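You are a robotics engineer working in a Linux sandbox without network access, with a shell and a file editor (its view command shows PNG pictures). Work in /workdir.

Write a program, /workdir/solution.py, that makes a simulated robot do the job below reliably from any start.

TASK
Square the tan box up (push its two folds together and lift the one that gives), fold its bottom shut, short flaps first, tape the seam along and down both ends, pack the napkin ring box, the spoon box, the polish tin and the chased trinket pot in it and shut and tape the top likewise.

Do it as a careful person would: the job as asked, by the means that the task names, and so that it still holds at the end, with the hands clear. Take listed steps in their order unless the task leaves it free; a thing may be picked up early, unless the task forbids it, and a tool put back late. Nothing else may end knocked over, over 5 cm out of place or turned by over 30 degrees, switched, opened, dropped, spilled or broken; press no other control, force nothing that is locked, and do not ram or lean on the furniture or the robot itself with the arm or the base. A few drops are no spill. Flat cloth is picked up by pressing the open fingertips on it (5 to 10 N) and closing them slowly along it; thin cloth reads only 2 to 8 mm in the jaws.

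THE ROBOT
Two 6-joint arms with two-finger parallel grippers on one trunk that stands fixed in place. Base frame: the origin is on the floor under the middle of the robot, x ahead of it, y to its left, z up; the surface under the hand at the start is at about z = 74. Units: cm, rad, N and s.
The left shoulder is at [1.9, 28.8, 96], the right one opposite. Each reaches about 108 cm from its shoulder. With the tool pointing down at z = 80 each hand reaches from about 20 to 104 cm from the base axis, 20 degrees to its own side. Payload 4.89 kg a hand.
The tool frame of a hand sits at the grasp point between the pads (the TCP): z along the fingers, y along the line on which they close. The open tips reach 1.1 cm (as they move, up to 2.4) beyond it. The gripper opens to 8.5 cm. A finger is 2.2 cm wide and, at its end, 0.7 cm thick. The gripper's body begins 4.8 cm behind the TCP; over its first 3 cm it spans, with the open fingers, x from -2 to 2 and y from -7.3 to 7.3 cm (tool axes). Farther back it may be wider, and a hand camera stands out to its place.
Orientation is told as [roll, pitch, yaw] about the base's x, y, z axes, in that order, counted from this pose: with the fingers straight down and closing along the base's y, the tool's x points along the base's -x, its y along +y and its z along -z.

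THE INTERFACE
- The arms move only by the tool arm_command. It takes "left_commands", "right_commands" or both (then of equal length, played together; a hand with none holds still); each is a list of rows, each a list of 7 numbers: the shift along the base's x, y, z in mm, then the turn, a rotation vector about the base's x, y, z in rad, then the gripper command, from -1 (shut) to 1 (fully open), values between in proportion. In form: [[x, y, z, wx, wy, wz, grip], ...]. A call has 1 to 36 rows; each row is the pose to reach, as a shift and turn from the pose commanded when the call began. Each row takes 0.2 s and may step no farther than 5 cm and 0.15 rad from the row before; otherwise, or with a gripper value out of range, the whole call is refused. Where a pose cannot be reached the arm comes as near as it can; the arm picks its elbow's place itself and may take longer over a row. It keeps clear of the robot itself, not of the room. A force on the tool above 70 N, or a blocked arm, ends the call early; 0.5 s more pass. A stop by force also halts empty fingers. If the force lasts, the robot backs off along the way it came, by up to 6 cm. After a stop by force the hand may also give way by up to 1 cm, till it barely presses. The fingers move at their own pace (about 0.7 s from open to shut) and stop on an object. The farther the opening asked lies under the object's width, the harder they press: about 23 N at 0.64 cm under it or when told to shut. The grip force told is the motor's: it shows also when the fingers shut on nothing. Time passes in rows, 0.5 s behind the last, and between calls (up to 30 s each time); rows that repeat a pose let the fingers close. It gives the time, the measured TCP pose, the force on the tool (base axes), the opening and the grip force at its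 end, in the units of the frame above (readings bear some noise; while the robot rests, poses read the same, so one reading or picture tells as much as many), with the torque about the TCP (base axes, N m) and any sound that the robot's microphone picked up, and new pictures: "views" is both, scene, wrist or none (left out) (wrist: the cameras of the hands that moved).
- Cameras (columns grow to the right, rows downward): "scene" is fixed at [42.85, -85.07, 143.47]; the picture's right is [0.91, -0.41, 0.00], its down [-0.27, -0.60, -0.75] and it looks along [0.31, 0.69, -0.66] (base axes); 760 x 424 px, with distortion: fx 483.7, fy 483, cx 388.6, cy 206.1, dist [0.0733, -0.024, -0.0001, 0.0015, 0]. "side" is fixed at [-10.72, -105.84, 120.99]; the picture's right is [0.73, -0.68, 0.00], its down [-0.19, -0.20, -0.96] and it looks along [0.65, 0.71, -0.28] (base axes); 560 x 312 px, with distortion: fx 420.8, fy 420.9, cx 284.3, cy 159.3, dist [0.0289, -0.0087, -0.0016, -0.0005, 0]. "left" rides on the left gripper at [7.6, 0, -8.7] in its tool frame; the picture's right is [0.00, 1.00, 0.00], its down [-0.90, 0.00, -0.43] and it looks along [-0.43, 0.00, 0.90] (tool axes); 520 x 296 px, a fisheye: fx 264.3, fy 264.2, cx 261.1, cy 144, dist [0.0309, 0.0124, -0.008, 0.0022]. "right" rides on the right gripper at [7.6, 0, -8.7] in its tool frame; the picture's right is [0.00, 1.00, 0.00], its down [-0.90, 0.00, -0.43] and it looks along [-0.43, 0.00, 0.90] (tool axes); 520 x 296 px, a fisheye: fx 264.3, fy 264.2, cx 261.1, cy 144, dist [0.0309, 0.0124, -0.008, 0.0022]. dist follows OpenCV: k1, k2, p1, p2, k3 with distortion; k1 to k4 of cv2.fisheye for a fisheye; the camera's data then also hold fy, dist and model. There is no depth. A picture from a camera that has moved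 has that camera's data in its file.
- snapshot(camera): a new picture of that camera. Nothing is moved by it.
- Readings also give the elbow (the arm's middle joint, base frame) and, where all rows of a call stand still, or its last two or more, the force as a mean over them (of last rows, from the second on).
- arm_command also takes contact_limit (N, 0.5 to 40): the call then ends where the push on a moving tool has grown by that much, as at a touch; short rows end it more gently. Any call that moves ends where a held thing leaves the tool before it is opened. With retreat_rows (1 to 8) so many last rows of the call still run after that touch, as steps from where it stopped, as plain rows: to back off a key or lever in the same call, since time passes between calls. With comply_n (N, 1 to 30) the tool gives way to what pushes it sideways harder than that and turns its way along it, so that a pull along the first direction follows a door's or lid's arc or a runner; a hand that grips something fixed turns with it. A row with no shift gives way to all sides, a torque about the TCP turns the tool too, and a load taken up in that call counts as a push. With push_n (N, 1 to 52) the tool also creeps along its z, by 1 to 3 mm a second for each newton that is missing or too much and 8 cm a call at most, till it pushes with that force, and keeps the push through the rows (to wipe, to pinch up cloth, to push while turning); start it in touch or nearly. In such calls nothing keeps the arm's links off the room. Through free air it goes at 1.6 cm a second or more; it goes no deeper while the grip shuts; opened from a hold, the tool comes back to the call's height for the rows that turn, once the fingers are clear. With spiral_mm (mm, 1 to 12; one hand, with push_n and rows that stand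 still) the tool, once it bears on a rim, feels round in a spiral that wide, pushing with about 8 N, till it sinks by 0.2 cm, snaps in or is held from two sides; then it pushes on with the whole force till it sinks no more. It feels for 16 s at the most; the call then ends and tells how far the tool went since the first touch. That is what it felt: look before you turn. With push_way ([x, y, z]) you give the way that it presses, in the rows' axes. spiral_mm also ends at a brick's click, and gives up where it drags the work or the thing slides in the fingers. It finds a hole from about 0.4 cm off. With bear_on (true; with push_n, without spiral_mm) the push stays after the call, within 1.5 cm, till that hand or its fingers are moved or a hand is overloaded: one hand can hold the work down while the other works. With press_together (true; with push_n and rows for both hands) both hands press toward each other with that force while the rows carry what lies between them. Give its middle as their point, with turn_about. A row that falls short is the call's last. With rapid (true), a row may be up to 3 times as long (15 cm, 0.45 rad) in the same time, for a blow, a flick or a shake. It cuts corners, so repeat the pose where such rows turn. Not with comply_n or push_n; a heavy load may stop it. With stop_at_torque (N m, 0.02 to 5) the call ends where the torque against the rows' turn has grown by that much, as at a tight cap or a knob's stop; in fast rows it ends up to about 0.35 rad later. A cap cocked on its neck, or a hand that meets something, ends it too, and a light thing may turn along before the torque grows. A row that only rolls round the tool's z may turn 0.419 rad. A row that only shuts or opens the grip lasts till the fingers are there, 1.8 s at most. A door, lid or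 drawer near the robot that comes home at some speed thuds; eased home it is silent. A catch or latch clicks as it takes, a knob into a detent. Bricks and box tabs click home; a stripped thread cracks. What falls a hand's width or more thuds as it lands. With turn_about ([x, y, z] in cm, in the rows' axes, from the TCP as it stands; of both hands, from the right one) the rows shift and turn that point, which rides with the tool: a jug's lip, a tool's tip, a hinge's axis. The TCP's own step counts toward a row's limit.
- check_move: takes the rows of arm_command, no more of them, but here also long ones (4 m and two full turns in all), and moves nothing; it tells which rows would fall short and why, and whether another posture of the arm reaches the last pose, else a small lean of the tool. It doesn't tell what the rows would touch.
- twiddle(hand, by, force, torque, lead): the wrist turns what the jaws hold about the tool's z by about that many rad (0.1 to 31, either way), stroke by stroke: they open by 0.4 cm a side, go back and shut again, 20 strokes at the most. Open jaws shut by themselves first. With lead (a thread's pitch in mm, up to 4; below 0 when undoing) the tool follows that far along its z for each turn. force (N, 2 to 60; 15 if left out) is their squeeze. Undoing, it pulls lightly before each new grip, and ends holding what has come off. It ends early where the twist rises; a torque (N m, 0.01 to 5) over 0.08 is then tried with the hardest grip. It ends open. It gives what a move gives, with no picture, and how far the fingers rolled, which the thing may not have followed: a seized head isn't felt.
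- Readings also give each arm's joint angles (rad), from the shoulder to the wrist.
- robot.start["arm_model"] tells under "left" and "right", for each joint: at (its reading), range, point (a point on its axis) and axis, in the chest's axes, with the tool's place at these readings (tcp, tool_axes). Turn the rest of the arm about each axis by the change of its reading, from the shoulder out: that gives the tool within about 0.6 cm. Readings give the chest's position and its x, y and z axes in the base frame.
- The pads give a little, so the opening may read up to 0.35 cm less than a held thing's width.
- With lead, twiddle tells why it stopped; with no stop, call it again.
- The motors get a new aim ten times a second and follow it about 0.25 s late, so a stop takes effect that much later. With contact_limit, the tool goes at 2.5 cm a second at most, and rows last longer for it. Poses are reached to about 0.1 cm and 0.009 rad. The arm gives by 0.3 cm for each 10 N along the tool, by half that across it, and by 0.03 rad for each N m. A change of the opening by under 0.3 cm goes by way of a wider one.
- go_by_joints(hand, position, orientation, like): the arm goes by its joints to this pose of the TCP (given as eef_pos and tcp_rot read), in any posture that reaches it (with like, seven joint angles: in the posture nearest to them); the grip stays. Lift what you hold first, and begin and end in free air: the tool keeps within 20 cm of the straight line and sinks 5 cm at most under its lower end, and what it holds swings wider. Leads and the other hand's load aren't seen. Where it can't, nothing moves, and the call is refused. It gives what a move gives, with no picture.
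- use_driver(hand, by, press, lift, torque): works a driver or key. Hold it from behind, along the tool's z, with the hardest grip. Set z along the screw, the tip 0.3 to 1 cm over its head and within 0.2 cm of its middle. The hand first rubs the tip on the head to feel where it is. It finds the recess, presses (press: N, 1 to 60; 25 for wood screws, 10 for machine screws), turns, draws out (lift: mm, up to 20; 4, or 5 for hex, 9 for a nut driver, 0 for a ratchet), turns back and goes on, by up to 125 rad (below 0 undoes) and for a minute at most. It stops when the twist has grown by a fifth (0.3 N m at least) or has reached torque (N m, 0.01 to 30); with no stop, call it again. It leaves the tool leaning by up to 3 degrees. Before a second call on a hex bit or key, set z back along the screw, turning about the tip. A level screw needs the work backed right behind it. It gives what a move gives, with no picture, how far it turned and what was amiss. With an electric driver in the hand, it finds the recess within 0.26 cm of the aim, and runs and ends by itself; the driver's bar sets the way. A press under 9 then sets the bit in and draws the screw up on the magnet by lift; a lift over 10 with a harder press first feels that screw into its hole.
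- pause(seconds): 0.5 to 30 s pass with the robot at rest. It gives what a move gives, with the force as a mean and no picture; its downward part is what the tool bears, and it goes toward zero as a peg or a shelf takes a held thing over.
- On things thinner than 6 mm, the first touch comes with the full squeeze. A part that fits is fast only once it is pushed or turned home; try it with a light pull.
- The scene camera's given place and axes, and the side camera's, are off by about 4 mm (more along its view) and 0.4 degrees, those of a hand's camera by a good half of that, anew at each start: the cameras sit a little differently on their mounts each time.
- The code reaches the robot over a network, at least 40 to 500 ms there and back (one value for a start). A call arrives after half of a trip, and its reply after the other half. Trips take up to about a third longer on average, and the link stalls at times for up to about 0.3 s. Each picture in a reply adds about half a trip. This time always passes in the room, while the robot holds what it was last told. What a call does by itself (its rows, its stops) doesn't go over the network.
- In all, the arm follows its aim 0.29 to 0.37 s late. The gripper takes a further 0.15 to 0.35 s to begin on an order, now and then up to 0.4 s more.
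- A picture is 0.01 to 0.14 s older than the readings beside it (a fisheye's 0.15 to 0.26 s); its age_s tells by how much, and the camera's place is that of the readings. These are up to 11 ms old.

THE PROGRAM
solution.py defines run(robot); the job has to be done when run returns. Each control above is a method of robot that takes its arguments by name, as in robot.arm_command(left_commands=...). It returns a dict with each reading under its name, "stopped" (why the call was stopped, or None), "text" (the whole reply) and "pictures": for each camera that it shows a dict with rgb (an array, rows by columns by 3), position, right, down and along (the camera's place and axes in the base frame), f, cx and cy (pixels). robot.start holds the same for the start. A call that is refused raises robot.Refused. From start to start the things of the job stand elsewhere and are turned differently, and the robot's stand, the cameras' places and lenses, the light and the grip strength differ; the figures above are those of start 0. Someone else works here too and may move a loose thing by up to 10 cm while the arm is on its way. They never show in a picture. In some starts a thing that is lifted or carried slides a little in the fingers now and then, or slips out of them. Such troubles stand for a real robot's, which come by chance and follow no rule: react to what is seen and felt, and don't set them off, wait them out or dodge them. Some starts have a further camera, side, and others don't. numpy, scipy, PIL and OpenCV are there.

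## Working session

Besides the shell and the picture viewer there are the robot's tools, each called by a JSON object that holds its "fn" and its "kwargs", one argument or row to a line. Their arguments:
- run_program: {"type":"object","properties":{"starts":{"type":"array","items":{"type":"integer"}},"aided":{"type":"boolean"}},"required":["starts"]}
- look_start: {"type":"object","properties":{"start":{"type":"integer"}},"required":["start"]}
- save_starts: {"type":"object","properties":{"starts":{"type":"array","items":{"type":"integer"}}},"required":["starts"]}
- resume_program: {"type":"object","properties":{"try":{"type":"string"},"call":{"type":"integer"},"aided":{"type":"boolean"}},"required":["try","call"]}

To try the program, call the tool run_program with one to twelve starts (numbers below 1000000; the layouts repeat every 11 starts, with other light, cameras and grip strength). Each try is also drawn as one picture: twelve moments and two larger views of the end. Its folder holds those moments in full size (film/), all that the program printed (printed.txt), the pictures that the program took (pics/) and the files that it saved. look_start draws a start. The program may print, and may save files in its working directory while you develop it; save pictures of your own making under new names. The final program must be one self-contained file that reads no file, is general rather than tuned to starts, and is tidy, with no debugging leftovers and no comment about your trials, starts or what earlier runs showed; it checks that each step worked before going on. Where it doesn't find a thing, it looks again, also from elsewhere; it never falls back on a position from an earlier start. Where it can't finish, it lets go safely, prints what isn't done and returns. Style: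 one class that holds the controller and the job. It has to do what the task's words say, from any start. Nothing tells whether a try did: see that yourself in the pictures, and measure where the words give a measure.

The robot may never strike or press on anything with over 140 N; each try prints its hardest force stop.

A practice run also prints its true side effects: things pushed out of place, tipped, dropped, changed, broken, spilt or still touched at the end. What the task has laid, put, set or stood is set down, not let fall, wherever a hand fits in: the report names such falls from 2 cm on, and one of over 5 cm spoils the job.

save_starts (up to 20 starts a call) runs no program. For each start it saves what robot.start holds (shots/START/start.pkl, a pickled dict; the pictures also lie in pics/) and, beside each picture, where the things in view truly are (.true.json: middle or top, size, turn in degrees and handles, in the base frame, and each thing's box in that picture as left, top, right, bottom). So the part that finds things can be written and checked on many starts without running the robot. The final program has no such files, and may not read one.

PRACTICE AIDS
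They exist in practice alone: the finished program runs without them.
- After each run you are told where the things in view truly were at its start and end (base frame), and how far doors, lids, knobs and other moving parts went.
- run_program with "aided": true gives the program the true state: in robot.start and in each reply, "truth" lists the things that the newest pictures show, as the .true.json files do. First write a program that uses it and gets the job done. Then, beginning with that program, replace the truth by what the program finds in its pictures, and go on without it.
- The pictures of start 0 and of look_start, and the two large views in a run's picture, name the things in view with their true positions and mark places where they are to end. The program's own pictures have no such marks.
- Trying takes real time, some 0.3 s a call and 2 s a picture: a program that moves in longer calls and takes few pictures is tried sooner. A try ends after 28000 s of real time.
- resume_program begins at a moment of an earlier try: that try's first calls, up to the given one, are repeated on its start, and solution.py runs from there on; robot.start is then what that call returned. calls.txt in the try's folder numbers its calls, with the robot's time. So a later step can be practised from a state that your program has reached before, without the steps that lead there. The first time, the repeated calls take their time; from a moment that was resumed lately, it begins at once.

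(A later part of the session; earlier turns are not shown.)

```bash
cd /workdir; mkdir -p dev; cat > dev/mont.py <<'E'
import sys, cv2, numpy as np
def mont(files, out, cols=3, w=None, labels=None):
    ims=[cv2.imread(f) if isinstance(f,str) else f for f in files]
    w=w or ims[0].shape[1]
    ims=[cv2.resize(i,(w,int(i.shape[0]*w/i.shape[1])),interpolation=cv2.INTER_CUBIC) for i in ims]
    h=max(i.shape[0] for i in ims)
    rows=(len(ims)+cols-1)//cols
    M=np.zeros((rows*h,cols*w,3),np.uint8)
    for k,i in enumerate(ims):
        r,c=divmod(k,cols); M[r*h:r*h+i.shape[0],c*w:c*w+w]=i
        l=labels[k] if labels else (files[k][-28:] if isinstance(files[k],str) else str(k))
        cv2.putText(M,l,(c*w+3,r*h+12),0,0.4,(0,255,255),1)
    cv2.imwrite(out,M)
if __name__=='__main__':
    mont(sys.argv[4:],sys.argv[1],int(sys.argv[2]),int(sys.argv[3]))
E
python3 - <<'E'
import pickle,json,sys,cv2
sys.path.insert(0,'dev')
from mont import mont
ims=[];iw=[]
for s in range(20):
    d=pickle.load(open(f'shots/{s}/start.pkl','rb'))
    T={}
    for c in d['pictures']:
        for t in json.load(open(f'shots/{s}/pics/000_{c}.true.json'))['things']: T[t['name']]=t
    print('==',s,d['left_eef_pos'],d['right_eef_pos'],d['chest position'],d['pictures']['scene']['position'],d['pictures']['scene']['f'],d['pictures'].get('side',{}).get('position'))
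    for n,t in T.items():
        if 'moves' not in t: print('  ',{k:v for k,v in t.items() if k!='box'})
    ims.append(d['pictures']['scene']['rgb'][:,:,::-1].copy())
    for c in d['pictures']: cv2.imwrite(f'shots/{s}/{c}.png',d['pictures'][c]['rgb'][:,:,::-1])
mont(ims[:6],'dev/m1.png',2,760)
mont(ims[6:12],'dev/m2.png',2,760)
E
```

```text
== 0 [65.66, 9.6, 97.72] [64.69, -33.51, 100.71] [0.01, 0.01, 96.0] [ 42.85 -85.07 143.47] 483.7 [ -10.72 -105.84  120.99]
   {'name': 'tan box', 'centre': [86.0, -28.5, 74.2], 'size': [22.0, 11.1, 0.4], 'yaw': -118.0, 'tilt': 0, 'foot_top_z': [74.0, 74.3]}
   {'name': 'napkin ring box', 'centre': [66.2, -5.4, 76.2], 'size': [10.0, 4.8, 4.4], 'yaw': 68.0, 'tilt': 0, 'foot_top_z': [74.0, 78.4]}
   {'name': 'tan box inside', 'top': [81.6, -26.2, 81.8], 'size': [20.8, 13.8], 'yaw': -118.0}
   {'name': 'spoon box', 'centre': [86.0, -3.7, 75.3], 'size': [12.5, 4.4, 2.6], 'yaw': -119.0, 'tilt': 0, 'foot_top_z': [74.0, 76.6]}
   {'name': 'polish tin', 'centre': [73.1, 17.5, 75.5], 'size': [5.4, 5.4, 3.0], 'yaw': 70.0, 'tilt': 0, 'foot_top_z': [74.0, 77.0]}
   {'name': 'chased trinket pot', 'centre': [85.9, 13.8, 75.9], 'size': [5.4, 5.4, 3.8], 'yaw': -24.0, 'tilt': 0, 'foot_top_z': [74.0, 77.8]}
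== 1 [52.82, 18.86, 97.98] [71.51, -32.65, 102.27] [-0.01, 0.01, 96.0] [ 59.1   39.47 160.65] 464.4 [ -40.04 -107.15  141.62]
   {'name': 'tan box', 'centre': [83.5, -14.6, 74.2], 'size': [22.0, 11.1, 0.4], 'yaw': -118.0, 'tilt': 0, 'foot_top_z': [74.0, 74.3]}
   {'name': 'napkin ring box', 'centre': [99.3, 14.8, 76.2], 'size': [10.0, 4.8, 4.4], 'yaw': -109.0, 'tilt': 0, 'foot_top_z': [74.0, 78.4]}
   {'name': 'tan box inside', 'top': [79.1, -12.3, 81.8], 'size': [20.8, 13.8], 'yaw': -118.0}
   {'name': 'spoon box', 'centre': [87.9, 10.0, 75.3], 'size': [12.5, 4.4, 2.6], 'yaw': 91.0, 'tilt': 0, 'foot_top_z': [74.0, 76.6]}
   {'name': 'polish tin', 'centre': [73.2, 10.1, 75.5], 'size': [5.4, 5.4, 3.0], 'yaw': -179.0, 'tilt': 0, 'foot_top_z': [74.0, 77.0]}
   {'name': 'chased trinket pot', 'centre': [69.4, 23.0, 75.9], 'size': [5.4, 5.4, 3.8], 'yaw': -63.0, 'tilt': 0, 'foot_top_z': [74.0, 77.8]}
== 2 [67.09, 27.89, 101.22] [67.54, -32.54, 106.08] [0.0, -0.01, 96.01] [ 27.21  30.42 153.3 ] 563.1 [ 68.49 -90.26 121.07]
   {'name': 'tan box', 'centre': [76.2, -15.9, 74.2], 'size': [22.0, 11.1, 0.4], 'yaw': -63.0, 'tilt': 0, 'foot_top_z': [74.0, 74.3]}
   {'name': 'napkin ring box', 'centre': [97.4, 17.2, 76.2], 'size': [10.0, 4.8, 4.4], 'yaw': -14.0, 'tilt': 0, 'foot_top_z': [74.0, 78.4]}
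   {'name': 'tan box inside', 'top': [71.8, -18.2, 81.8], 'size': [20.8, 13.8], 'yaw': -63.0}
   {'name': 'spoon box', 'centre': [77.5, 10.2, 75.3], 'size': [12.5, 4.4, 2.6], 'yaw': 76.0, 'tilt': 0, 'foot_top_z': [74.0, 76.6]}
   {'name': 'polish tin', 'centre': [80.0, 22.8, 75.5], 'size': [5.4, 5.4, 3.0], 'yaw': -150.0, 'tilt': 0, 'foot_top_z': [74.0, 77.0]}
   {'name': 'chased trinket pot', 'centre': [64.7, 12.9, 75.9], 'size': [5.4, 5.4, 3.8], 'yaw': 100.0, 'tilt': 0, 'foot_top_z': [74.0, 77.8]}
   {'name': 'blue tape gun', 'centre': [83.6, -48.0, 76.9], 'size': [30.7, 12.5, 5.8], 'yaw': 3.0, 'tilt': 0, 'foot_top_z': [74.0, 79.8], 'handles': [[74.4, -50.3, 76.9]]}
== 3 [64.09, 23.6, 102.65] [56.29, -27.41, 107.3] [0.0, 0.0, 96.01] [ 63.13 -56.   162.91] 458.1 [   6.87 -102.04  125.  ]
   {'name': 'napkin ring box', 'centre': [81.2, 19.5, 76.2], 'size': [10.0, 4.8, 4.4], 'yaw': 54.0, 'tilt': 0, 'foot_top_z': [74.0, 78.4]}
   {'name': 'tan box inside', 'top': [83.3, -6.5, 81.8], 'size': [20.8, 13.8], 'yaw': -122.0}
   {'name': 'spoon box', 'centre': [91.8, 17.1, 75.3], 'size': [12.5, 4.4, 2.6], 'yaw': -88.0, 'tilt': 0, 'foot_top_z': [74.0, 76.6]}
   {'name': 'polish tin', 'centre': [68.7, 10.0, 75.5], 'size': [5.4, 5.4, 3.0], 'yaw': -118.0, 'tilt': 0, 'foot_top_z': [74.0, 77.0]}
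   {'name': 'chased trinket pot', 'centre': [68.4, 20.8, 75.9], 'size': [5.4, 5.4, 3.8], 'yaw': -155.0, 'tilt': 0, 'foot_top_z': [74.0, 77.8]}
== 4 [62.06, 39.33, 102.74] [61.13, -17.93, 103.75] [-0.01, -0.01, 96.0] [ 10.98  52.52 192.54] 574.5 [ 15.54 -64.71 119.62]
   {'name': 'tan box', 'centre': [82.6, -3.9, 74.2], 'size': [22.0, 11.1, 0.4], 'yaw': -107.0, 'tilt': 0, 'foot_top_z': [74.0, 74.3]}
   {'name': 'napkin ring box', 'centre': [77.7, 18.2, 76.2], 'size': [10.0, 4.8, 4.4], 'yaw': -89.0, 'tilt': 0, 'foot_top_z': [74.0, 78.4]}
   {'name': 'tan box inside', 'top': [77.9, -2.5, 81.8], 'size': [20.8, 13.8], 'yaw': -107.0}
   {'name': 'spoon box', 'centre': [65.4, 17.3, 75.3], 'size': [12.5, 4.4, 2.6], 'yaw': 19.0, 'tilt': 0, 'foot_top_z': [74.0, 76.6]}
   {'name': 'polish tin', 'centre': [65.0, 3.7, 75.5], 'size': [5.4, 5.4, 3.0], 'yaw': -10.0, 'tilt': 0, 'foot_top_z': [74.0, 77.0]}
   {'name': 'chased trinket pot', 'centre': [71.6, 30.6, 75.9], 'size': [5.4, 5.4, 3.8], 'yaw': 97.0, 'tilt': 0, 'foot_top_z': [74.0, 77.8]}
== 5 [53.89, 15.46, 105.24] [63.01, -42.27, 105.85] [0.01, -0.0, 95.98] [117.75 -50.31 154.82] 384.7 [ 34.89  63.78 106.93]
   {'name': 'tan box', 'centre': [73.5, -18.4, 74.2], 'size': [22.0, 11.1, 0.4], 'yaw': -36.0, 'tilt': 0, 'foot_top_z': [74.0, 74.3]}
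   {'name': 'napkin ring box', 'centre': [94.5, 5.4, 76.2], 'size': [10.0, 4.8, 4.4], 'yaw': 108.0, 'tilt': 0, 'foot_top_z': [74.0, 78.4]}
   {'name': 'tan box inside', 'top': [70.6, -22.4, 81.8], 'size': [20.8, 13.8], 'yaw': -36.0}
   {'name': 'spoon box', 'centre': [79.8, 11.0, 75.3], 'size': [12.5, 4.4, 2.6], 'yaw': -86.0, 'tilt': 0, 'foot_top_z': [74.0, 76.6]}
   {'name': 'polish tin', 'centre': [61.4, -1.9, 75.5], 'size': [5.4, 5.4, 3.0], 'yaw': 3.0, 'tilt': 0, 'foot_top_z': [74.0, 77.0]}
   {'name': 'chased trinket pot', 'centre': [71.0, 13.1, 75.9], 'size': [5.4, 5.4, 3.8], 'yaw': 80.0, 'tilt': 0, 'foot_top_z': [74.0, 77.8]}
   {'name': 'blue tape gun', 'centre': [86.5, -51.8, 76.9], 'size': [30.7, 12.5, 5.8], 'yaw': 19.0, 'tilt': 0, 'foot_top_z': [74.0, 79.8], 'handles': [[78.2, -56.4, 76.9]]}
== 6 [69.23, 32.55, 100.95] [66.34, -29.44, 102.03] [-0.01, -0.01, 96.01] [ 92.75  73.49 141.8 ] 574.5 [  24.37 -111.81  123.31]
   {'name': 'tan box', 'centre': [79.0, -7.2, 74.2], 'size': [22.0, 11.1, 0.4], 'yaw': -78.0, 'tilt': 0, 'foot_top_z': [74.0, 74.3]}
   {'name': 'napkin ring box', 'centre': [100.4, 13.7, 76.2], 'size': [10.0, 4.8, 4.4], 'yaw': 139.0, 'tilt': 0, 'foot_top_z': [74.0, 78.4]}
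   {'name': 'tan box inside', 'top': [74.2, -8.2, 81.8], 'size': [20.8, 13.8], 'yaw': -78.0}
   {'name': 'spoon box', 'centre': [81.7, 13.2, 75.3], 'size': [12.5, 4.4, 2.6], 'yaw': -80.0, 'tilt': 0, 'foot_top_z': [74.0, 76.6]}
   {'name': 'polish tin', 'centre': [71.9, 16.9, 75.5], 'size': [5.4, 5.4, 3.0], 'yaw': 34.0, 'tilt': 0, 'foot_top_z': [74.0, 77.0]}
   {'name': 'chased trinket pot', 'centre': [63.8, 26.3, 75.9], 'size': [5.4, 5.4, 3.8], 'yaw': 91.0, 'tilt': 0, 'foot_top_z': [74.0, 77.8]}
   {'name': 'blue tape gun', 'centre': [81.8, -40.9, 76.9], 'size': [30.7, 12.5, 5.8], 'yaw': 17.0, 'tilt': 0, 'foot_top_z': [74.0, 79.8], 'handles': [[73.3, -45.3, 76.9]]}
== 7 [51.51, 33.57, 107.24] [67.78, -26.5, 97.27] [0.01, 0.02, 95.99] [ 52.21  63.21 157.  ] 485.7 [  9.92 -54.44 118.7 ]
   {'name': 'tan box', 'centre': [76.5, -2.5, 74.2], 'size': [22.0, 11.1, 0.4], 'yaw': -90.0, 'tilt': 0, 'foot_top_z': [74.0, 74.3]}
   {'name': 'napkin ring box', 'centre': [79.1, 32.4, 76.2], 'size': [10.0, 4.8, 4.4], 'yaw': 133.0, 'tilt': 0, 'foot_top_z': [74.0, 78.4]}
   {'name': 'tan box inside', 'top': [71.5, -2.5, 81.8], 'size': [20.8, 13.8], 'yaw': -90.0}
   {'name': 'spoon box', 'centre': [65.6, 31.2, 75.3], 'size': [12.5, 4.4, 2.6], 'yaw': 130.0, 'tilt': 0, 'foot_top_z': [74.0, 76.6]}
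   {'name': 'polish tin', 'centre': [75.6, 16.8, 75.5], 'size': [5.4, 5.4, 3.0], 'yaw': 123.0, 'tilt': 0, 'foot_top_z': [74.0, 77.0]}
   {'name': 'chased trinket pot', 'centre': [95.1, 10.9, 75.9], 'size': [5.4, 5.4, 3.8], 'yaw': -151.0, 'tilt': 0, 'foot_top_z': [74.0, 77.8]}
   {'name': 'blue tape gun', 'centre': [78.9, -43.6, 76.9], 'size': [30.7, 12.5, 5.8], 'yaw': 10.0, 'tilt': 0, 'foot_top_z': [74.0, 79.8], 'handles': [[70.0, -46.9, 76.9]]}
== 8 [54.47, 13.15, 107.73] [68.86, -41.88, 104.61] [-0.02, 0.01, 96.01] [ 42.31 -81.27 139.47] 574.5 [ -5.11  58.03 139.18]
   {'name': 'tan box', 'centre': [75.8, -21.1, 74.2], 'size': [22.0, 11.1, 0.4], 'yaw': -94.0, 'tilt': 0, 'foot_top_z': [74.0, 74.3]}
   {'name': 'napkin ring box', 'centre': [102.1, -3.0, 76.2], 'size': [10.0, 4.8, 4.4], 'yaw': -158.0, 'tilt': 0, 'foot_top_z': [74.0, 78.4]}
   {'name': 'tan box inside', 'top': [70.9, -20.7, 81.8], 'size': [20.8, 13.8], 'yaw': -94.0}
   {'name': 'spoon box', 'centre': [88.2, 7.2, 75.3], 'size': [12.5, 4.4, 2.6], 'yaw': 161.0, 'tilt': 0, 'foot_top_z': [74.0, 76.6]}
   {'name': 'polish tin', 'centre': [71.3, 4.8, 75.5], 'size': [5.4, 5.4, 3.0], 'yaw': -92.0, 'tilt': 0, 'foot_top_z': [74.0, 77.0]}
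   {'name': 'chased trinket pot', 'centre': [85.9, -3.5, 75.9], 'size': [5.4, 5.4, 3.8], 'yaw': 14.0, 'tilt': 0, 'foot_top_z': [74.0, 77.8]}
== 9 [62.77, 26.48, 103.09] [59.58, -20.03, 97.82] [0.0, 0.0, 96.01] [ 69.21 -61.75 159.84] 414.0 [ 27.94 -76.62 105.37]
   {'name': 'tan box', 'centre': [81.5, -12.5, 74.2], 'size': [22.0, 11.1, 0.4], 'yaw': -90.0, 'tilt': 0, 'foot_top_z': [74.0, 74.3]}
   {'name': 'napkin ring box', 'centre': [92.8, 5.6, 76.2], 'size': [10.0, 4.8, 4.4], 'yaw': -109.0, 'tilt': 0, 'foot_top_z': [74.0, 78.4]}
   {'name': 'tan box inside', 'top': [76.5, -12.5, 81.8], 'size': [20.8, 13.8], 'yaw': -90.0}
   {'name': 'spoon box', 'centre': [73.9, 26.4, 75.3], 'size': [12.5, 4.4, 2.6], 'yaw': 142.0, 'tilt': 0, 'foot_top_z': [74.0, 76.6]}
   {'name': 'polish tin', 'centre': [85.1, 23.8, 75.5], 'size': [5.4, 5.4, 3.0], 'yaw': 87.0, 'tilt': 0, 'foot_top_z': [74.0, 77.0]}
   {'name': 'chased trinket pot', 'centre': [72.3, 2.1, 75.9], 'size': [5.4, 5.4, 3.8], 'yaw': 171.0, 'tilt': 0, 'foot_top_z': [74.0, 77.8]}
== 10 [62.11, 38.95, 100.11] [58.92, -22.75, 100.02] [-0.0, -0.0, 96.0] [ 45.35 -72.63 186.76] 531.8 [  25.14 -107.87  114.1 ]
   {'name': 'tan box', 'centre': [79.2, -6.0, 74.2], 'size': [22.0, 11.1, 0.4], 'yaw': -75.0, 'tilt': 0, 'foot_top_z': [74.0, 74.3]}
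   {'name': 'napkin ring box', 'centre': [96.1, 35.7, 76.2], 'size': [10.0, 4.8, 4.4], 'yaw': 145.0, 'tilt': 0, 'foot_top_z': [74.0, 78.4]}
   {'name': 'tan box inside', 'top': [74.4, -7.3, 81.8], 'size': [20.8, 13.8], 'yaw': -75.0}
   {'name': 'spoon box', 'centre': [78.9, 12.0, 75.3], 'size': [12.5, 4.4, 2.6], 'yaw': 179.0, 'tilt': 0, 'foot_top_z': [74.0, 76.6]}
   {'name': 'polish tin', 'centre': [77.0, 41.2, 75.5], 'size': [5.4, 5.4, 3.0], 'yaw': -23.0, 'tilt': 0, 'foot_top_z': [74.0, 77.0]}
   {'name': 'chased trinket pot', 'centre': [87.7, 20.8, 75.9], 'size': [5.4, 5.4, 3.8], 'yaw': 177.0, 'tilt': 0, 'foot_top_z': [74.0, 77.8]}
   {'name': 'blue tape gun', 'centre': [81.9, -47.2, 76.9], 'size': [30.7, 12.5, 5.8], 'yaw': 25.0, 'tilt': 0, 'foot_top_z': [74.0, 79.8], 'handles': [[74.2, -52.8, 76.9]]}
== 11 [55.05, 10.6, 107.99] [59.29, -41.46, 100.52] [0.0, 0.0, 96.0] [ 57.   -68.22 164.55] 397.2 [  52.73 -104.31  107.76]
   {'name': 'napkin ring box', 'centre': [66.2, -5.4, 76.2], 'size': [10.0, 4.8, 4.4], 'yaw': 68.0, 'tilt': 0, 'foot_top_z': [74.0, 78.4]}
   {'name': 'tan box inside', 'top': [81.6, -26.2, 81.8], 'size': [20.8, 13.8], 'yaw': -118.0}
   {'name': 'spoon box', 'centre': [86.0, -3.7, 75.3], 'size': [12.5, 4.4, 2.6], 'yaw': -119.0, 'tilt': 0, 'foot_top_z': [74.0, 76.6]}
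   {'name': 'polish tin', 'centre': [73.1, 17.5, 75.5], 'size': [5.4, 5.4, 3.0], 'yaw': 70.0, 'tilt': 0, 'foot_top_z': [74.0, 77.0]}
   {'name': 'chased trinket pot', 'centre': [85.9, 13.8, 75.9], 'size': [5.4, 5.4, 3.8], 'yaw': -24.0, 'tilt': 0, 'foot_top_z': [74.0, 77.8]}
== 12 [62.81, 24.28, 99.44] [62.53, -31.75, 101.84] [-0.01, 0.01, 95.99] [ 74.7   64.53 136.95] 492.6 [  8.08 -55.73 112.24]
   {'name': 'tan box', 'centre': [83.5, -14.6, 74.2], 'size': [22.0, 11.1, 0.4], 'yaw': -118.0, 'tilt': 0, 'foot_top_z': [74.0, 74.3]}
   {'name': 'napkin ring box', 'centre': [99.3, 14.8, 76.2], 'size': [10.0, 4.8, 4.4], 'yaw': -109.0, 'tilt': 0, 'foot_top_z': [74.0, 78.4]}
   {'name': 'tan box inside', 'top': [79.1, -12.3, 81.8], 'size': [20.8, 13.8], 'yaw': -118.0}
   {'name': 'spoon box', 'centre': [87.9, 10.0, 75.3], 'size': [12.5, 4.4, 2.6], 'yaw': 91.0, 'tilt': 0, 'foot_top_z': [74.0, 76.6]}
   {'name': 'polish tin', 'centre': [73.2, 10.1, 75.5], 'size': [5.4, 5.4, 3.0], 'yaw': -179.0, 'tilt': 0, 'foot_top_z': [74.0, 77.0]}
   {'name': 'chased trinket pot', 'centre': [69.4, 23.0, 75.9], 'size': [5.4, 5.4, 3.8], 'yaw': -63.0, 'tilt': 0, 'foot_top_z': [74.0, 77.8]}
== 13 [54.07, 14.79, 102.21] [57.07, -26.55, 103.77] [0.01, -0.02, 96.0] [ 56.1  -65.41 156.08] 386.0 [  29.44 -120.8   114.33]
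   {'name': 'tan box', 'centre': [76.2, -15.9, 74.2], 'size': [22.0, 11.1, 0.4], 'yaw': -63.0, 'tilt': 0, 'foot_top_z': [74.0, 74.3]}
   {'name': 'napkin ring box', 'centre': [97.4, 17.2, 76.2], 'size': [10.0, 4.8, 4.4], 'yaw': -14.0, 'tilt': 0, 'foot_top_z': [74.0, 78.4]}
   {'name': 'tan box inside', 'top': [71.8, -18.2, 81.8], 'size': [20.8, 13.8], 'yaw': -63.0}
   {'name': 'spoon box', 'centre': [77.5, 10.2, 75.3], 'size': [12.5, 4.4, 2.6], 'yaw': 76.0, 'tilt': 0, 'foot_top_z': [74.0, 76.6]}
   {'name': 'polish tin', 'centre': [80.0, 22.8, 75.5], 'size': [5.4, 5.4, 3.0], 'yaw': -150.0, 'tilt': 0, 'foot_top_z': [74.0, 77.0]}
   {'name': 'chased trinket pot', 'centre': [64.7, 12.9, 75.9], 'size': [5.4, 5.4, 3.8], 'yaw': 100.0, 'tilt': 0, 'foot_top_z': [74.0, 77.8]}
   {'name': 'blue tape gun', 'centre': [83.6, -48.0, 76.9], 'size': [30.7, 12.5, 5.8], 'yaw': 3.0, 'tilt': 0, 'foot_top_z': [74.0, 79.8], 'handles': [[74.4, -50.3, 76.9]]}
== 14 [66.19, 38.6, 105.8] [64.08, -28.21, 105.36] [0.01, 0.0, 95.99] [ 30.42  39.84 160.78] 534.6 [  61.28 -119.46  131.3 ]
   {'name': 'napkin ring box', 'centre': [81.2, 19.5, 76.2], 'size': [10.0, 4.8, 4.4], 'yaw': 54.0, 'tilt': 0, 'foot_top_z': [74.0, 78.4]}
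   {'name': 'tan box inside', 'top': [83.3, -6.5, 81.8], 'size': [20.8, 13.8], 'yaw': -122.0}
   {'name': 'spoon box', 'centre': [91.8, 17.1, 75.3], 'size': [12.5, 4.4, 2.6], 'yaw': -88.0, 'tilt': 0, 'foot_top_z': [74.0, 76.6]}
   {'name': 'polish tin', 'centre': [68.7, 10.0, 75.5], 'size': [5.4, 5.4, 3.0], 'yaw': -118.0, 'tilt': 0, 'foot_top_z': [74.0, 77.0]}
   {'name': 'chased trinket pot', 'centre': [68.4, 20.8, 75.9], 'size': [5.4, 5.4, 3.8], 'yaw': -155.0, 'tilt': 0, 'foot_top_z': [74.0, 77.8]}
   {'name': 'blue tape gun', 'centre': [88.6, -49.4, 76.9], 'size': [30.7, 12.5, 5.8], 'yaw': 36.0, 'tilt': 0, 'foot_top_z': [74.0, 79.8], 'handles': [[82.0, -56.3, 76.9]]}
== 15 [61.84, 28.81, 100.51] [58.91, -21.45, 98.73] [-0.01, -0.01, 96.01] [ 67.98 -70.2  147.79] 492.0 [ -19.74 -130.63  134.85]
   {'name': 'napkin ring box', 'centre': [77.7, 18.2, 76.2], 'size': [10.0, 4.8, 4.4], 'yaw': -89.0, 'tilt': 0, 'foot_top_z': [74.0, 78.4]}
   {'name': 'tan box inside', 'top': [77.9, -2.5, 81.8], 'size': [20.8, 13.8], 'yaw': -107.0}
   {'name': 'spoon box', 'centre': [65.4, 17.3, 75.3], 'size': [12.5, 4.4, 2.6], 'yaw': 19.0, 'tilt': 0, 'foot_top_z': [74.0, 76.6]}
   {'name': 'polish tin', 'centre': [65.0, 3.7, 75.5], 'size': [5.4, 5.4, 3.0], 'yaw': -10.0, 'tilt': 0, 'foot_top_z': [74.0, 77.0]}
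   {'name': 'chased trinket pot', 'centre': [71.6, 30.6, 75.9], 'size': [5.4, 5.4, 3.8], 'yaw': 97.0, 'tilt': 0, 'foot_top_z': [74.0, 77.8]}
   {'name': 'blue tape gun', 'centre': [81.8, -51.8, 76.9], 'size': [30.7, 12.5, 5.8], 'yaw': 16.0, 'tilt': 0, 'foot_top_z': [74.0, 79.8], 'handles': [[73.3, -56.0, 76.9]]}
== 16 [67.07, 24.96, 105.5] [51.5, -34.6, 100.26] [0.0, 0.0, 95.99] [ 39.04  30.66 163.41] 548.8 [ 63.72 -94.62 114.83]
   {'name': 'tan box', 'centre': [73.5, -18.4, 74.2], 'size': [22.0, 11.1, 0.4], 'yaw': -36.0, 'tilt': 0, 'foot_top_z': [74.0, 74.3]}
   {'name': 'napkin ring box', 'centre': [94.5, 5.4, 76.2], 'size': [10.0, 4.8, 4.4], 'yaw': 108.0, 'tilt': 0, 'foot_top_z': [74.0, 78.4]}
   {'name': 'tan box inside', 'top': [70.6, -22.4, 81.8], 'size': [20.8, 13.8], 'yaw': -36.0}
   {'name': 'spoon box', 'centre': [79.8, 11.0, 75.3], 'size': [12.5, 4.4, 2.6], 'yaw': -86.0, 'tilt': 0, 'foot_top_z': [74.0, 76.6]}
   {'name': 'polish tin', 'centre': [61.4, -1.9, 75.5], 'size': [5.4, 5.4, 3.0], 'yaw': 3.0, 'tilt': 0, 'foot_top_z': [74.0, 77.0]}
   {'name': 'chased trinket pot', 'centre': [71.0, 13.1, 75.9], 'size': [5.4, 5.4, 3.8], 'yaw': 80.0, 'tilt': 0, 'foot_top_z': [74.0, 77.8]}
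== 17 [61.23, 24.36, 97.54] [60.74, -18.47, 107.04] [0.0, -0.02, 96.0] [ 67.99 -74.18 146.23] 468.5 [  15.38 -142.3   155.63]
   {'name': 'tan box', 'centre': [79.0, -7.2, 74.2], 'size': [22.0, 11.1, 0.4], 'yaw': -78.0, 'tilt': 0, 'foot_top_z': [74.0, 74.3]}
   {'name': 'napkin ring box', 'centre': [100.4, 13.7, 76.2], 'size': [10.0, 4.8, 4.4], 'yaw': 139.0, 'tilt': 0, 'foot_top_z': [74.0, 78.4]}
   {'name': 'tan box inside', 'top': [74.2, -8.2, 81.8], 'size': [20.8, 13.8], 'yaw': -78.0}
   {'name': 'spoon box', 'centre': [81.7, 13.2, 75.3], 'size': [12.5, 4.4, 2.6], 'yaw': -80.0, 'tilt': 0, 'foot_top_z': [74.0, 76.6]}
   {'name': 'polish tin', 'centre': [71.9, 16.9, 75.5], 'size': [5.4, 5.4, 3.0], 'yaw': 34.0, 'tilt': 0, 'foot_top_z': [74.0, 77.0]}
   {'name': 'chased trinket pot', 'centre': [63.8, 26.3, 75.9], 'size': [5.4, 5.4, 3.8], 'yaw': 91.0, 'tilt': 0, 'foot_top_z': [74.0, 77.8]}
   {'name': 'blue tape gun', 'centre': [81.8, -40.9, 76.9], 'size': [30.7, 12.5, 5.8], 'yaw': 17.0, 'tilt': 0, 'foot_top_z': [74.0, 79.8], 'handles': [[73.3, -45.3, 76.9]]}
== 18 [56.0, 25.8, 107.97] [52.09, -20.72, 97.23] [-0.0, 0.02, 95.99] [ 48.   -65.87 142.2 ] 455.4 [ 20.95  77.19 106.24]
   {'name': 'tan box', 'centre': [76.5, -2.5, 74.2], 'size': [22.0, 11.1, 0.4], 'yaw': -90.0, 'tilt': 0, 'foot_top_z': [74.0, 74.3]}
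   {'name': 'napkin ring box', 'centre': [79.1, 32.4, 76.2], 'size': [10.0, 4.8, 4.4], 'yaw': 133.0, 'tilt': 0, 'foot_top_z': [74.0, 78.4]}
   {'name': 'tan box inside', 'top': [71.5, -2.5, 81.8], 'size': [20.8, 13.8], 'yaw': -90.0}
   {'name': 'spoon box', 'centre': [65.6, 31.2, 75.3], 'size': [12.5, 4.4, 2.6], 'yaw': 130.0, 'tilt': 0, 'foot_top_z': [74.0, 76.6]}
   {'name': 'polish tin', 'centre': [75.6, 16.8, 75.5], 'size': [5.4, 5.4, 3.0], 'yaw': 123.0, 'tilt': 0, 'foot_top_z': [74.0, 77.0]}
   {'name': 'chased trinket pot', 'centre': [95.1, 10.9, 75.9], 'size': [5.4, 5.4, 3.8], 'yaw': -151.0, 'tilt': 0, 'foot_top_z': [74.0, 77.8]}
   {'name': 'blue tape gun', 'centre': [78.9, -43.6, 76.9], 'size': [30.7, 12.5, 5.8], 'yaw': 10.0, 'tilt': 0, 'foot_top_z': [74.0, 79.8], 'handles': [[70.0, -46.9, 76.9]]}
== 19 [54.29, 13.99, 104.58] [69.32, -35.72, 102.83] [0.0, -0.02, 96.0] [104.09  42.53 146.21] 471.9 [ 28.02  51.71 104.86]
   {'name': 'tan box', 'centre': [75.8, -21.1, 74.2], 'size': [22.0, 11.1, 0.4], 'yaw': -94.0, 'tilt': 0, 'foot_top_z': [74.0, 74.3]}
   {'name': 'napkin ring box', 'centre': [102.1, -3.0, 76.2], 'size': [10.0, 4.8, 4.4], 'yaw': -158.0, 'tilt': 0, 'foot_top_z': [74.0, 78.4]}
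   {'name': 'tan box inside', 'top': [70.9, -20.7, 81.8], 'size': [20.8, 13.8], 'yaw': -94.0}
   {'name': 'spoon box', 'centre': [88.2, 7.2, 75.3], 'size': [12.5, 4.4, 2.6], 'yaw': 161.0, 'tilt': 0, 'foot_top_z': [74.0, 76.6]}
   {'name': 'polish tin', 'centre': [71.3, 4.8, 75.5], 'size': [5.4, 5.4, 3.0], 'yaw': -92.0, 'tilt': 0, 'foot_top_z': [74.0, 77.0]}
   {'name': 'chased trinket pot', 'centre': [85.9, -3.5, 75.9], 'size': [5.4, 5.4, 3.8], 'yaw': 14.0, 'tilt': 0, 'foot_top_z': [74.0, 77.8]}
   {'name': 'leaflet', 'centre': [107.4, -34.2, 87.3], 'size': [42.0, 19.3, 26.5], 'yaw': -88.0, 'tilt': 0, 'foot_top_z': [74.0, 100.5]}
```

View /workdir/dev/m1.png

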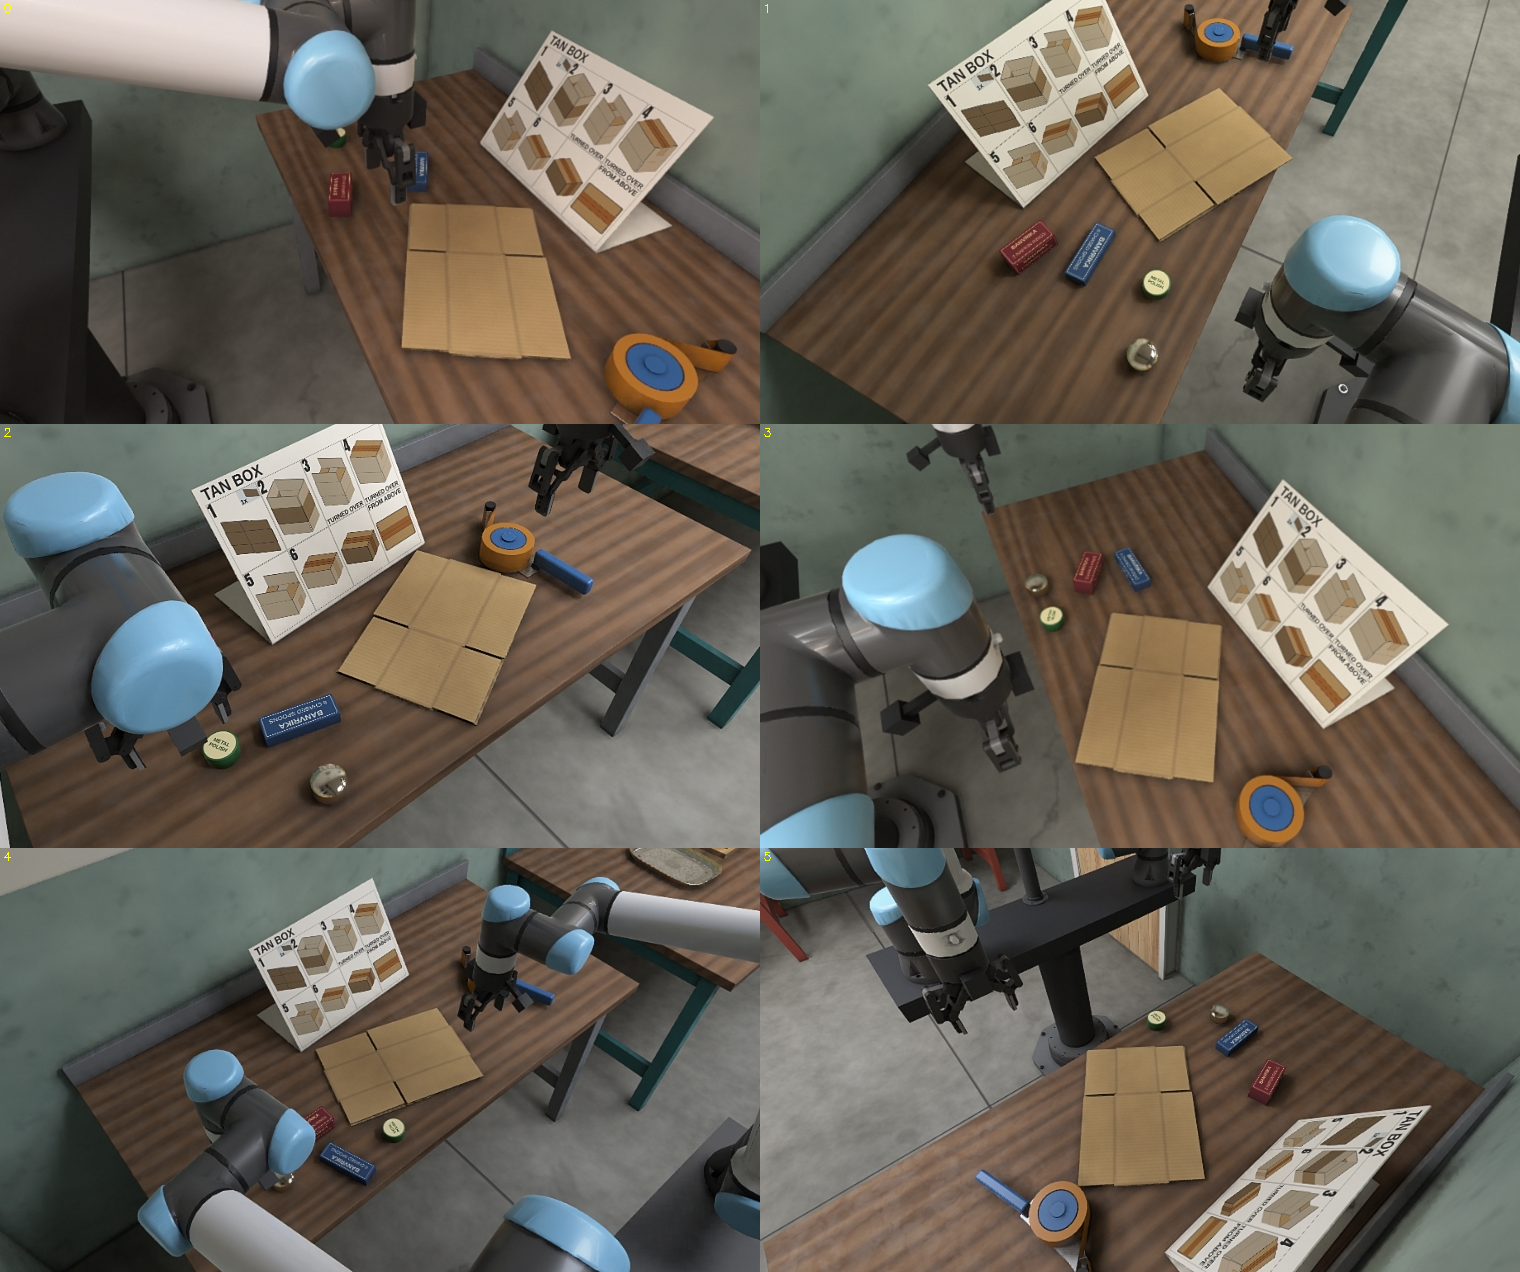

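View /workdir/dev/m2.png

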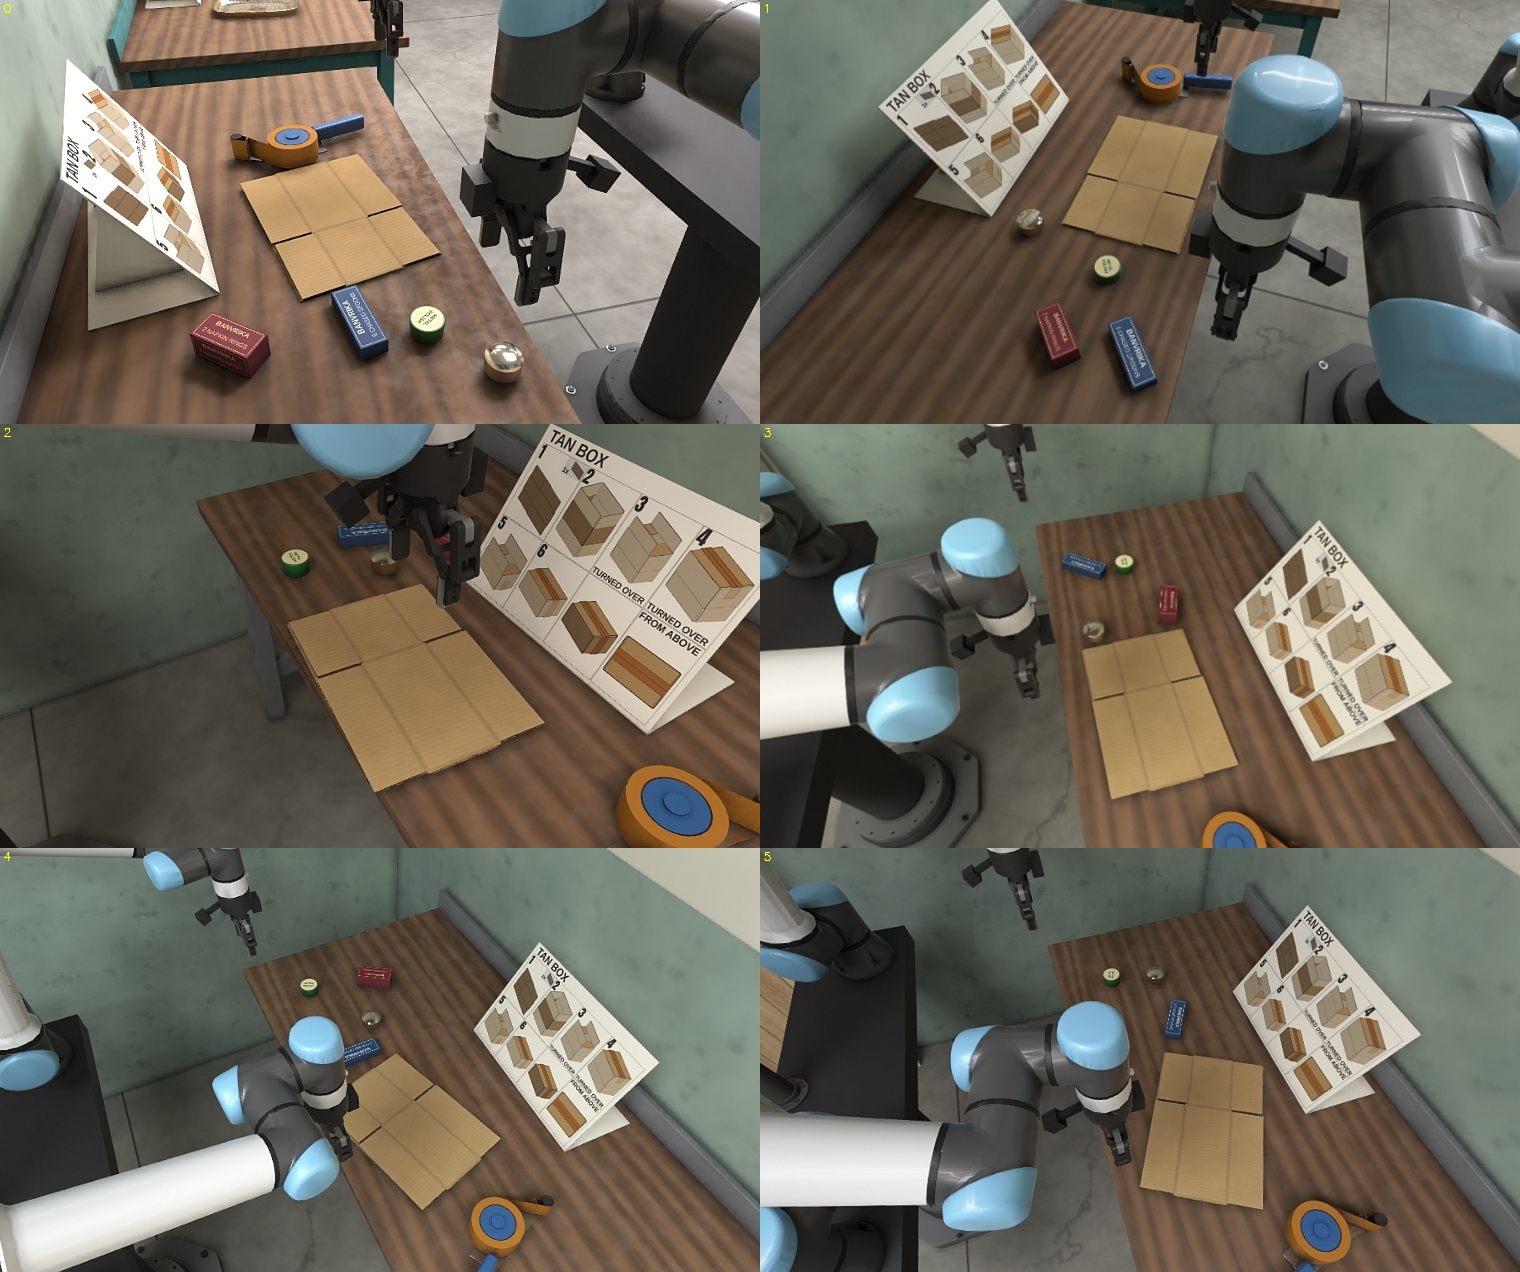

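```bash
cd /workdir; cat > lib.py <<'E'
import numpy as np, cv2, json, pickle, time, os
from scipy.spatial.transform import Rotation as Rot
R0=np.diag([-1.,1.,-1.])
def A(*v): return np.array(v,float)
def unit(v):
    v=np.asarray(v,float); return v/np.linalg.norm(v)
def rot(axis,deg): return Rot.from_rotvec(unit(axis)*np.radians(deg)).as_matrix()
X,Y,Z=np.eye(3)
def frame(z,x=None,y=None):
    z=unit(z)
    if x is not None:
        x=unit(np.asarray(x,float)-z*np.dot(x,z)); y=np.cross(z,x)
    else:
        y=unit(np.asarray(y,float)-z*np.dot(y,z)); x=np.cross(y,z)
    return np.column_stack([x,y,z])
def down(yaw=0): return rot(Z,yaw)@R0
np.set_printoptions(precision=2,suppress=True,linewidth=200)
class Dev:
    def __init__(s,robot):
        s.robot=robot; s.last=robot.start; s.p={}; s.R={}; s.g={}
        for h in('left','right'):
            s.sync(h); s.g[h]=s.last[h+'_finger_gap'] if s.last[h+'_grip_force']<1 else 0
        s.n=0
    def meas(s,h): return np.array(s.last[h+'_eef_pos'],float), Rot.from_euler('xyz',s.last[h+'_tcp_rot']).as_matrix()@R0
    def sync(s,h): s.p[h],s.R[h]=s.meas(h)
    def force(s,h): return np.array(s.last[h+'_wrist_force'])
    def show(s,tag=''):
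        r=s.last
        print(f"[{r['time']:.1f}] {tag} stop={r['stopped']}")
        for h in('left','right'):
            p,R=s.meas(h)
            print('   ',h[0],p,'err',p-s.p[h],'rerr %.1f'%np.degrees(Rot.from_matrix(R@s.R[h].T).magnitude()),'F',r[h+'_wrist_force'],'T',r[h+'_ft_torque'],'gap',r[h+'_finger_gap'],r[h+'_grip_force'],'q',np.array(r[h+'_joint angles']))
    def path(s,ways,step=4.5,turn=0.14,hold=0,**kw):
        """ways: list of dict hand->(p,R,g) with None for unchanged"""
        hands=[h for h in('left','right') if any(h in w for w in ways)]
        cur={h:(s.p[h],s.R[h],s.g[h]) for h in hands}; seq=[]
        for w in ways:
            nxt=dict(cur); n=1
            for h in hands:
                if h in w:
                    t=list(w[h])+[None]*3
                    nxt[h]=tuple(cur[h][i] if t[i] is None else (np.asarray(t[i],float) if i<2 else t[i]) for i in range(3))
                n=max(n,np.linalg.norm(nxt[h][0]-cur[h][0])/w.get('step',step),Rot.from_matrix(nxt[h][1]@cur[h][1].T).magnitude()/w.get('turn',turn))
            n=int(np.ceil(n-1e-6))
            for k in range(1,n+1):
                u=k/n
                seq.append({h:(cur[h][0]+(nxt[h][0]-cur[h][0])*u,Rot.from_rotvec(Rot.from_matrix(nxt[h][1]@cur[h][1].T).as_rotvec()*u).as_matrix()@cur[h][1],nxt[h][2]) for h in hands})
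            cur=nxt
        seq+=[seq[-1]]*hold
        views=kw.pop('views',None)
        while seq:
            part,seq=seq[:36],seq[36:]
            args={h+'_commands':[[*map(float,(q[h][0]-s.p[h])*10),*map(float,Rot.from_matrix(q[h][1]@s.R[h].T).as_rotvec()),float(np.clip(q[h][2]/4.25-1,-1,1))] for q in part] for h in hands}
            if views and not seq: args['views']=views
            s.last=s.robot.arm_command(**args,**kw)
            for h in hands: s.p[h],s.R[h],s.g[h]=part[-1][h]
            if s.last['stopped'] or 'push_n' in kw or 'comply_n' in kw:
                if s.last['stopped']: print('STOP',s.last['stopped'])
                for h in hands: s.sync(h)
                if s.last['stopped']: break
        return s.last
    def move(s,h,p=None,R=None,g=None,**kw): return s.path([{h:(p,R,g)}],**kw)
    def both(s,l,r,**kw): return s.path([{'left':l,'right':r}],**kw)
    def joints(s,h,p,R,like=None):
        kw={} if like is None else {'like':list(map(float,like))}
        s.last=s.robot.go_by_joints(hand=h,position=list(map(float,p)),orientation=list(map(float,Rot.from_matrix(R@R0).as_euler('xyz'))),**kw); s.sync(h)
    def snap(s,cam,name=None):
        r=s.robot.snapshot(camera=cam); pic=r['pictures'][cam]
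        s.n+=1; name=f'v{s.n:02d}_{name or cam}'
        cv2.imwrite(name+'.png',pic['rgb'][:,:,::-1]); pickle.dump(r,open(name+'.pkl','wb'))
        s.truth={t['name']:t for t in (r.get('truth') or [])} if not isinstance(r.get('truth'),dict) else {t['name']:t for t in r['truth'].get('things',[])}
        return pic
    def campose(s,eye,target,upish):
        along=unit(np.asarray(target,float)-eye)
        dn=-unit(np.asarray(upish,float)-along*np.dot(upish,along)); right=np.cross(dn,along)
        C=np.column_stack([right,dn,along]); T=np.column_stack([[0,1,0],unit([-.9028,0,-.43]),unit([-.43,0,.9028])])
        R=C@T.T
        return np.asarray(eye,float)-R@A(7.6,0,-8.7),R
E
cat > solution.py <<'E'
import sys,os
print(os.getcwd(), os.listdir('.'), __file__)
sys.path.insert(0,'/workdir')
from lib import *
def run(robot):
    d=Dev(robot)
    print(type(robot.start.get('truth')), str(robot.start.get('truth'))[:300])
    print([m for m in dir(robot) if not m.startswith('_')])
    g=A(78.9,-43.6,76.9)
    views=[(A(79,-44,105),g,-X),(A(88,-42,97),A(88,-42,76),-X),(A(74,-42,96),A(76,-42,76),-X),
      (A(82,-26,92),A(82,-43,77),Y-Z*0),(A(82,-60,92),A(82,-43,77),-Y),
      (A(75,-16,103),A(105,-16,87),-Z)]
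    for e,t,u in views:
        p,R=d.campose(e,t,u)
        print(p)
        d.move('right',A(p[0],p[1],max(p[2],96)),R)
        d.move('right',p,R); d.show()
        d.snap('right')
        print({k:v for k,v in d.truth.items() if 'tan' not in k})
    print(d.last['text'])
E
```

```text
(no output)
```

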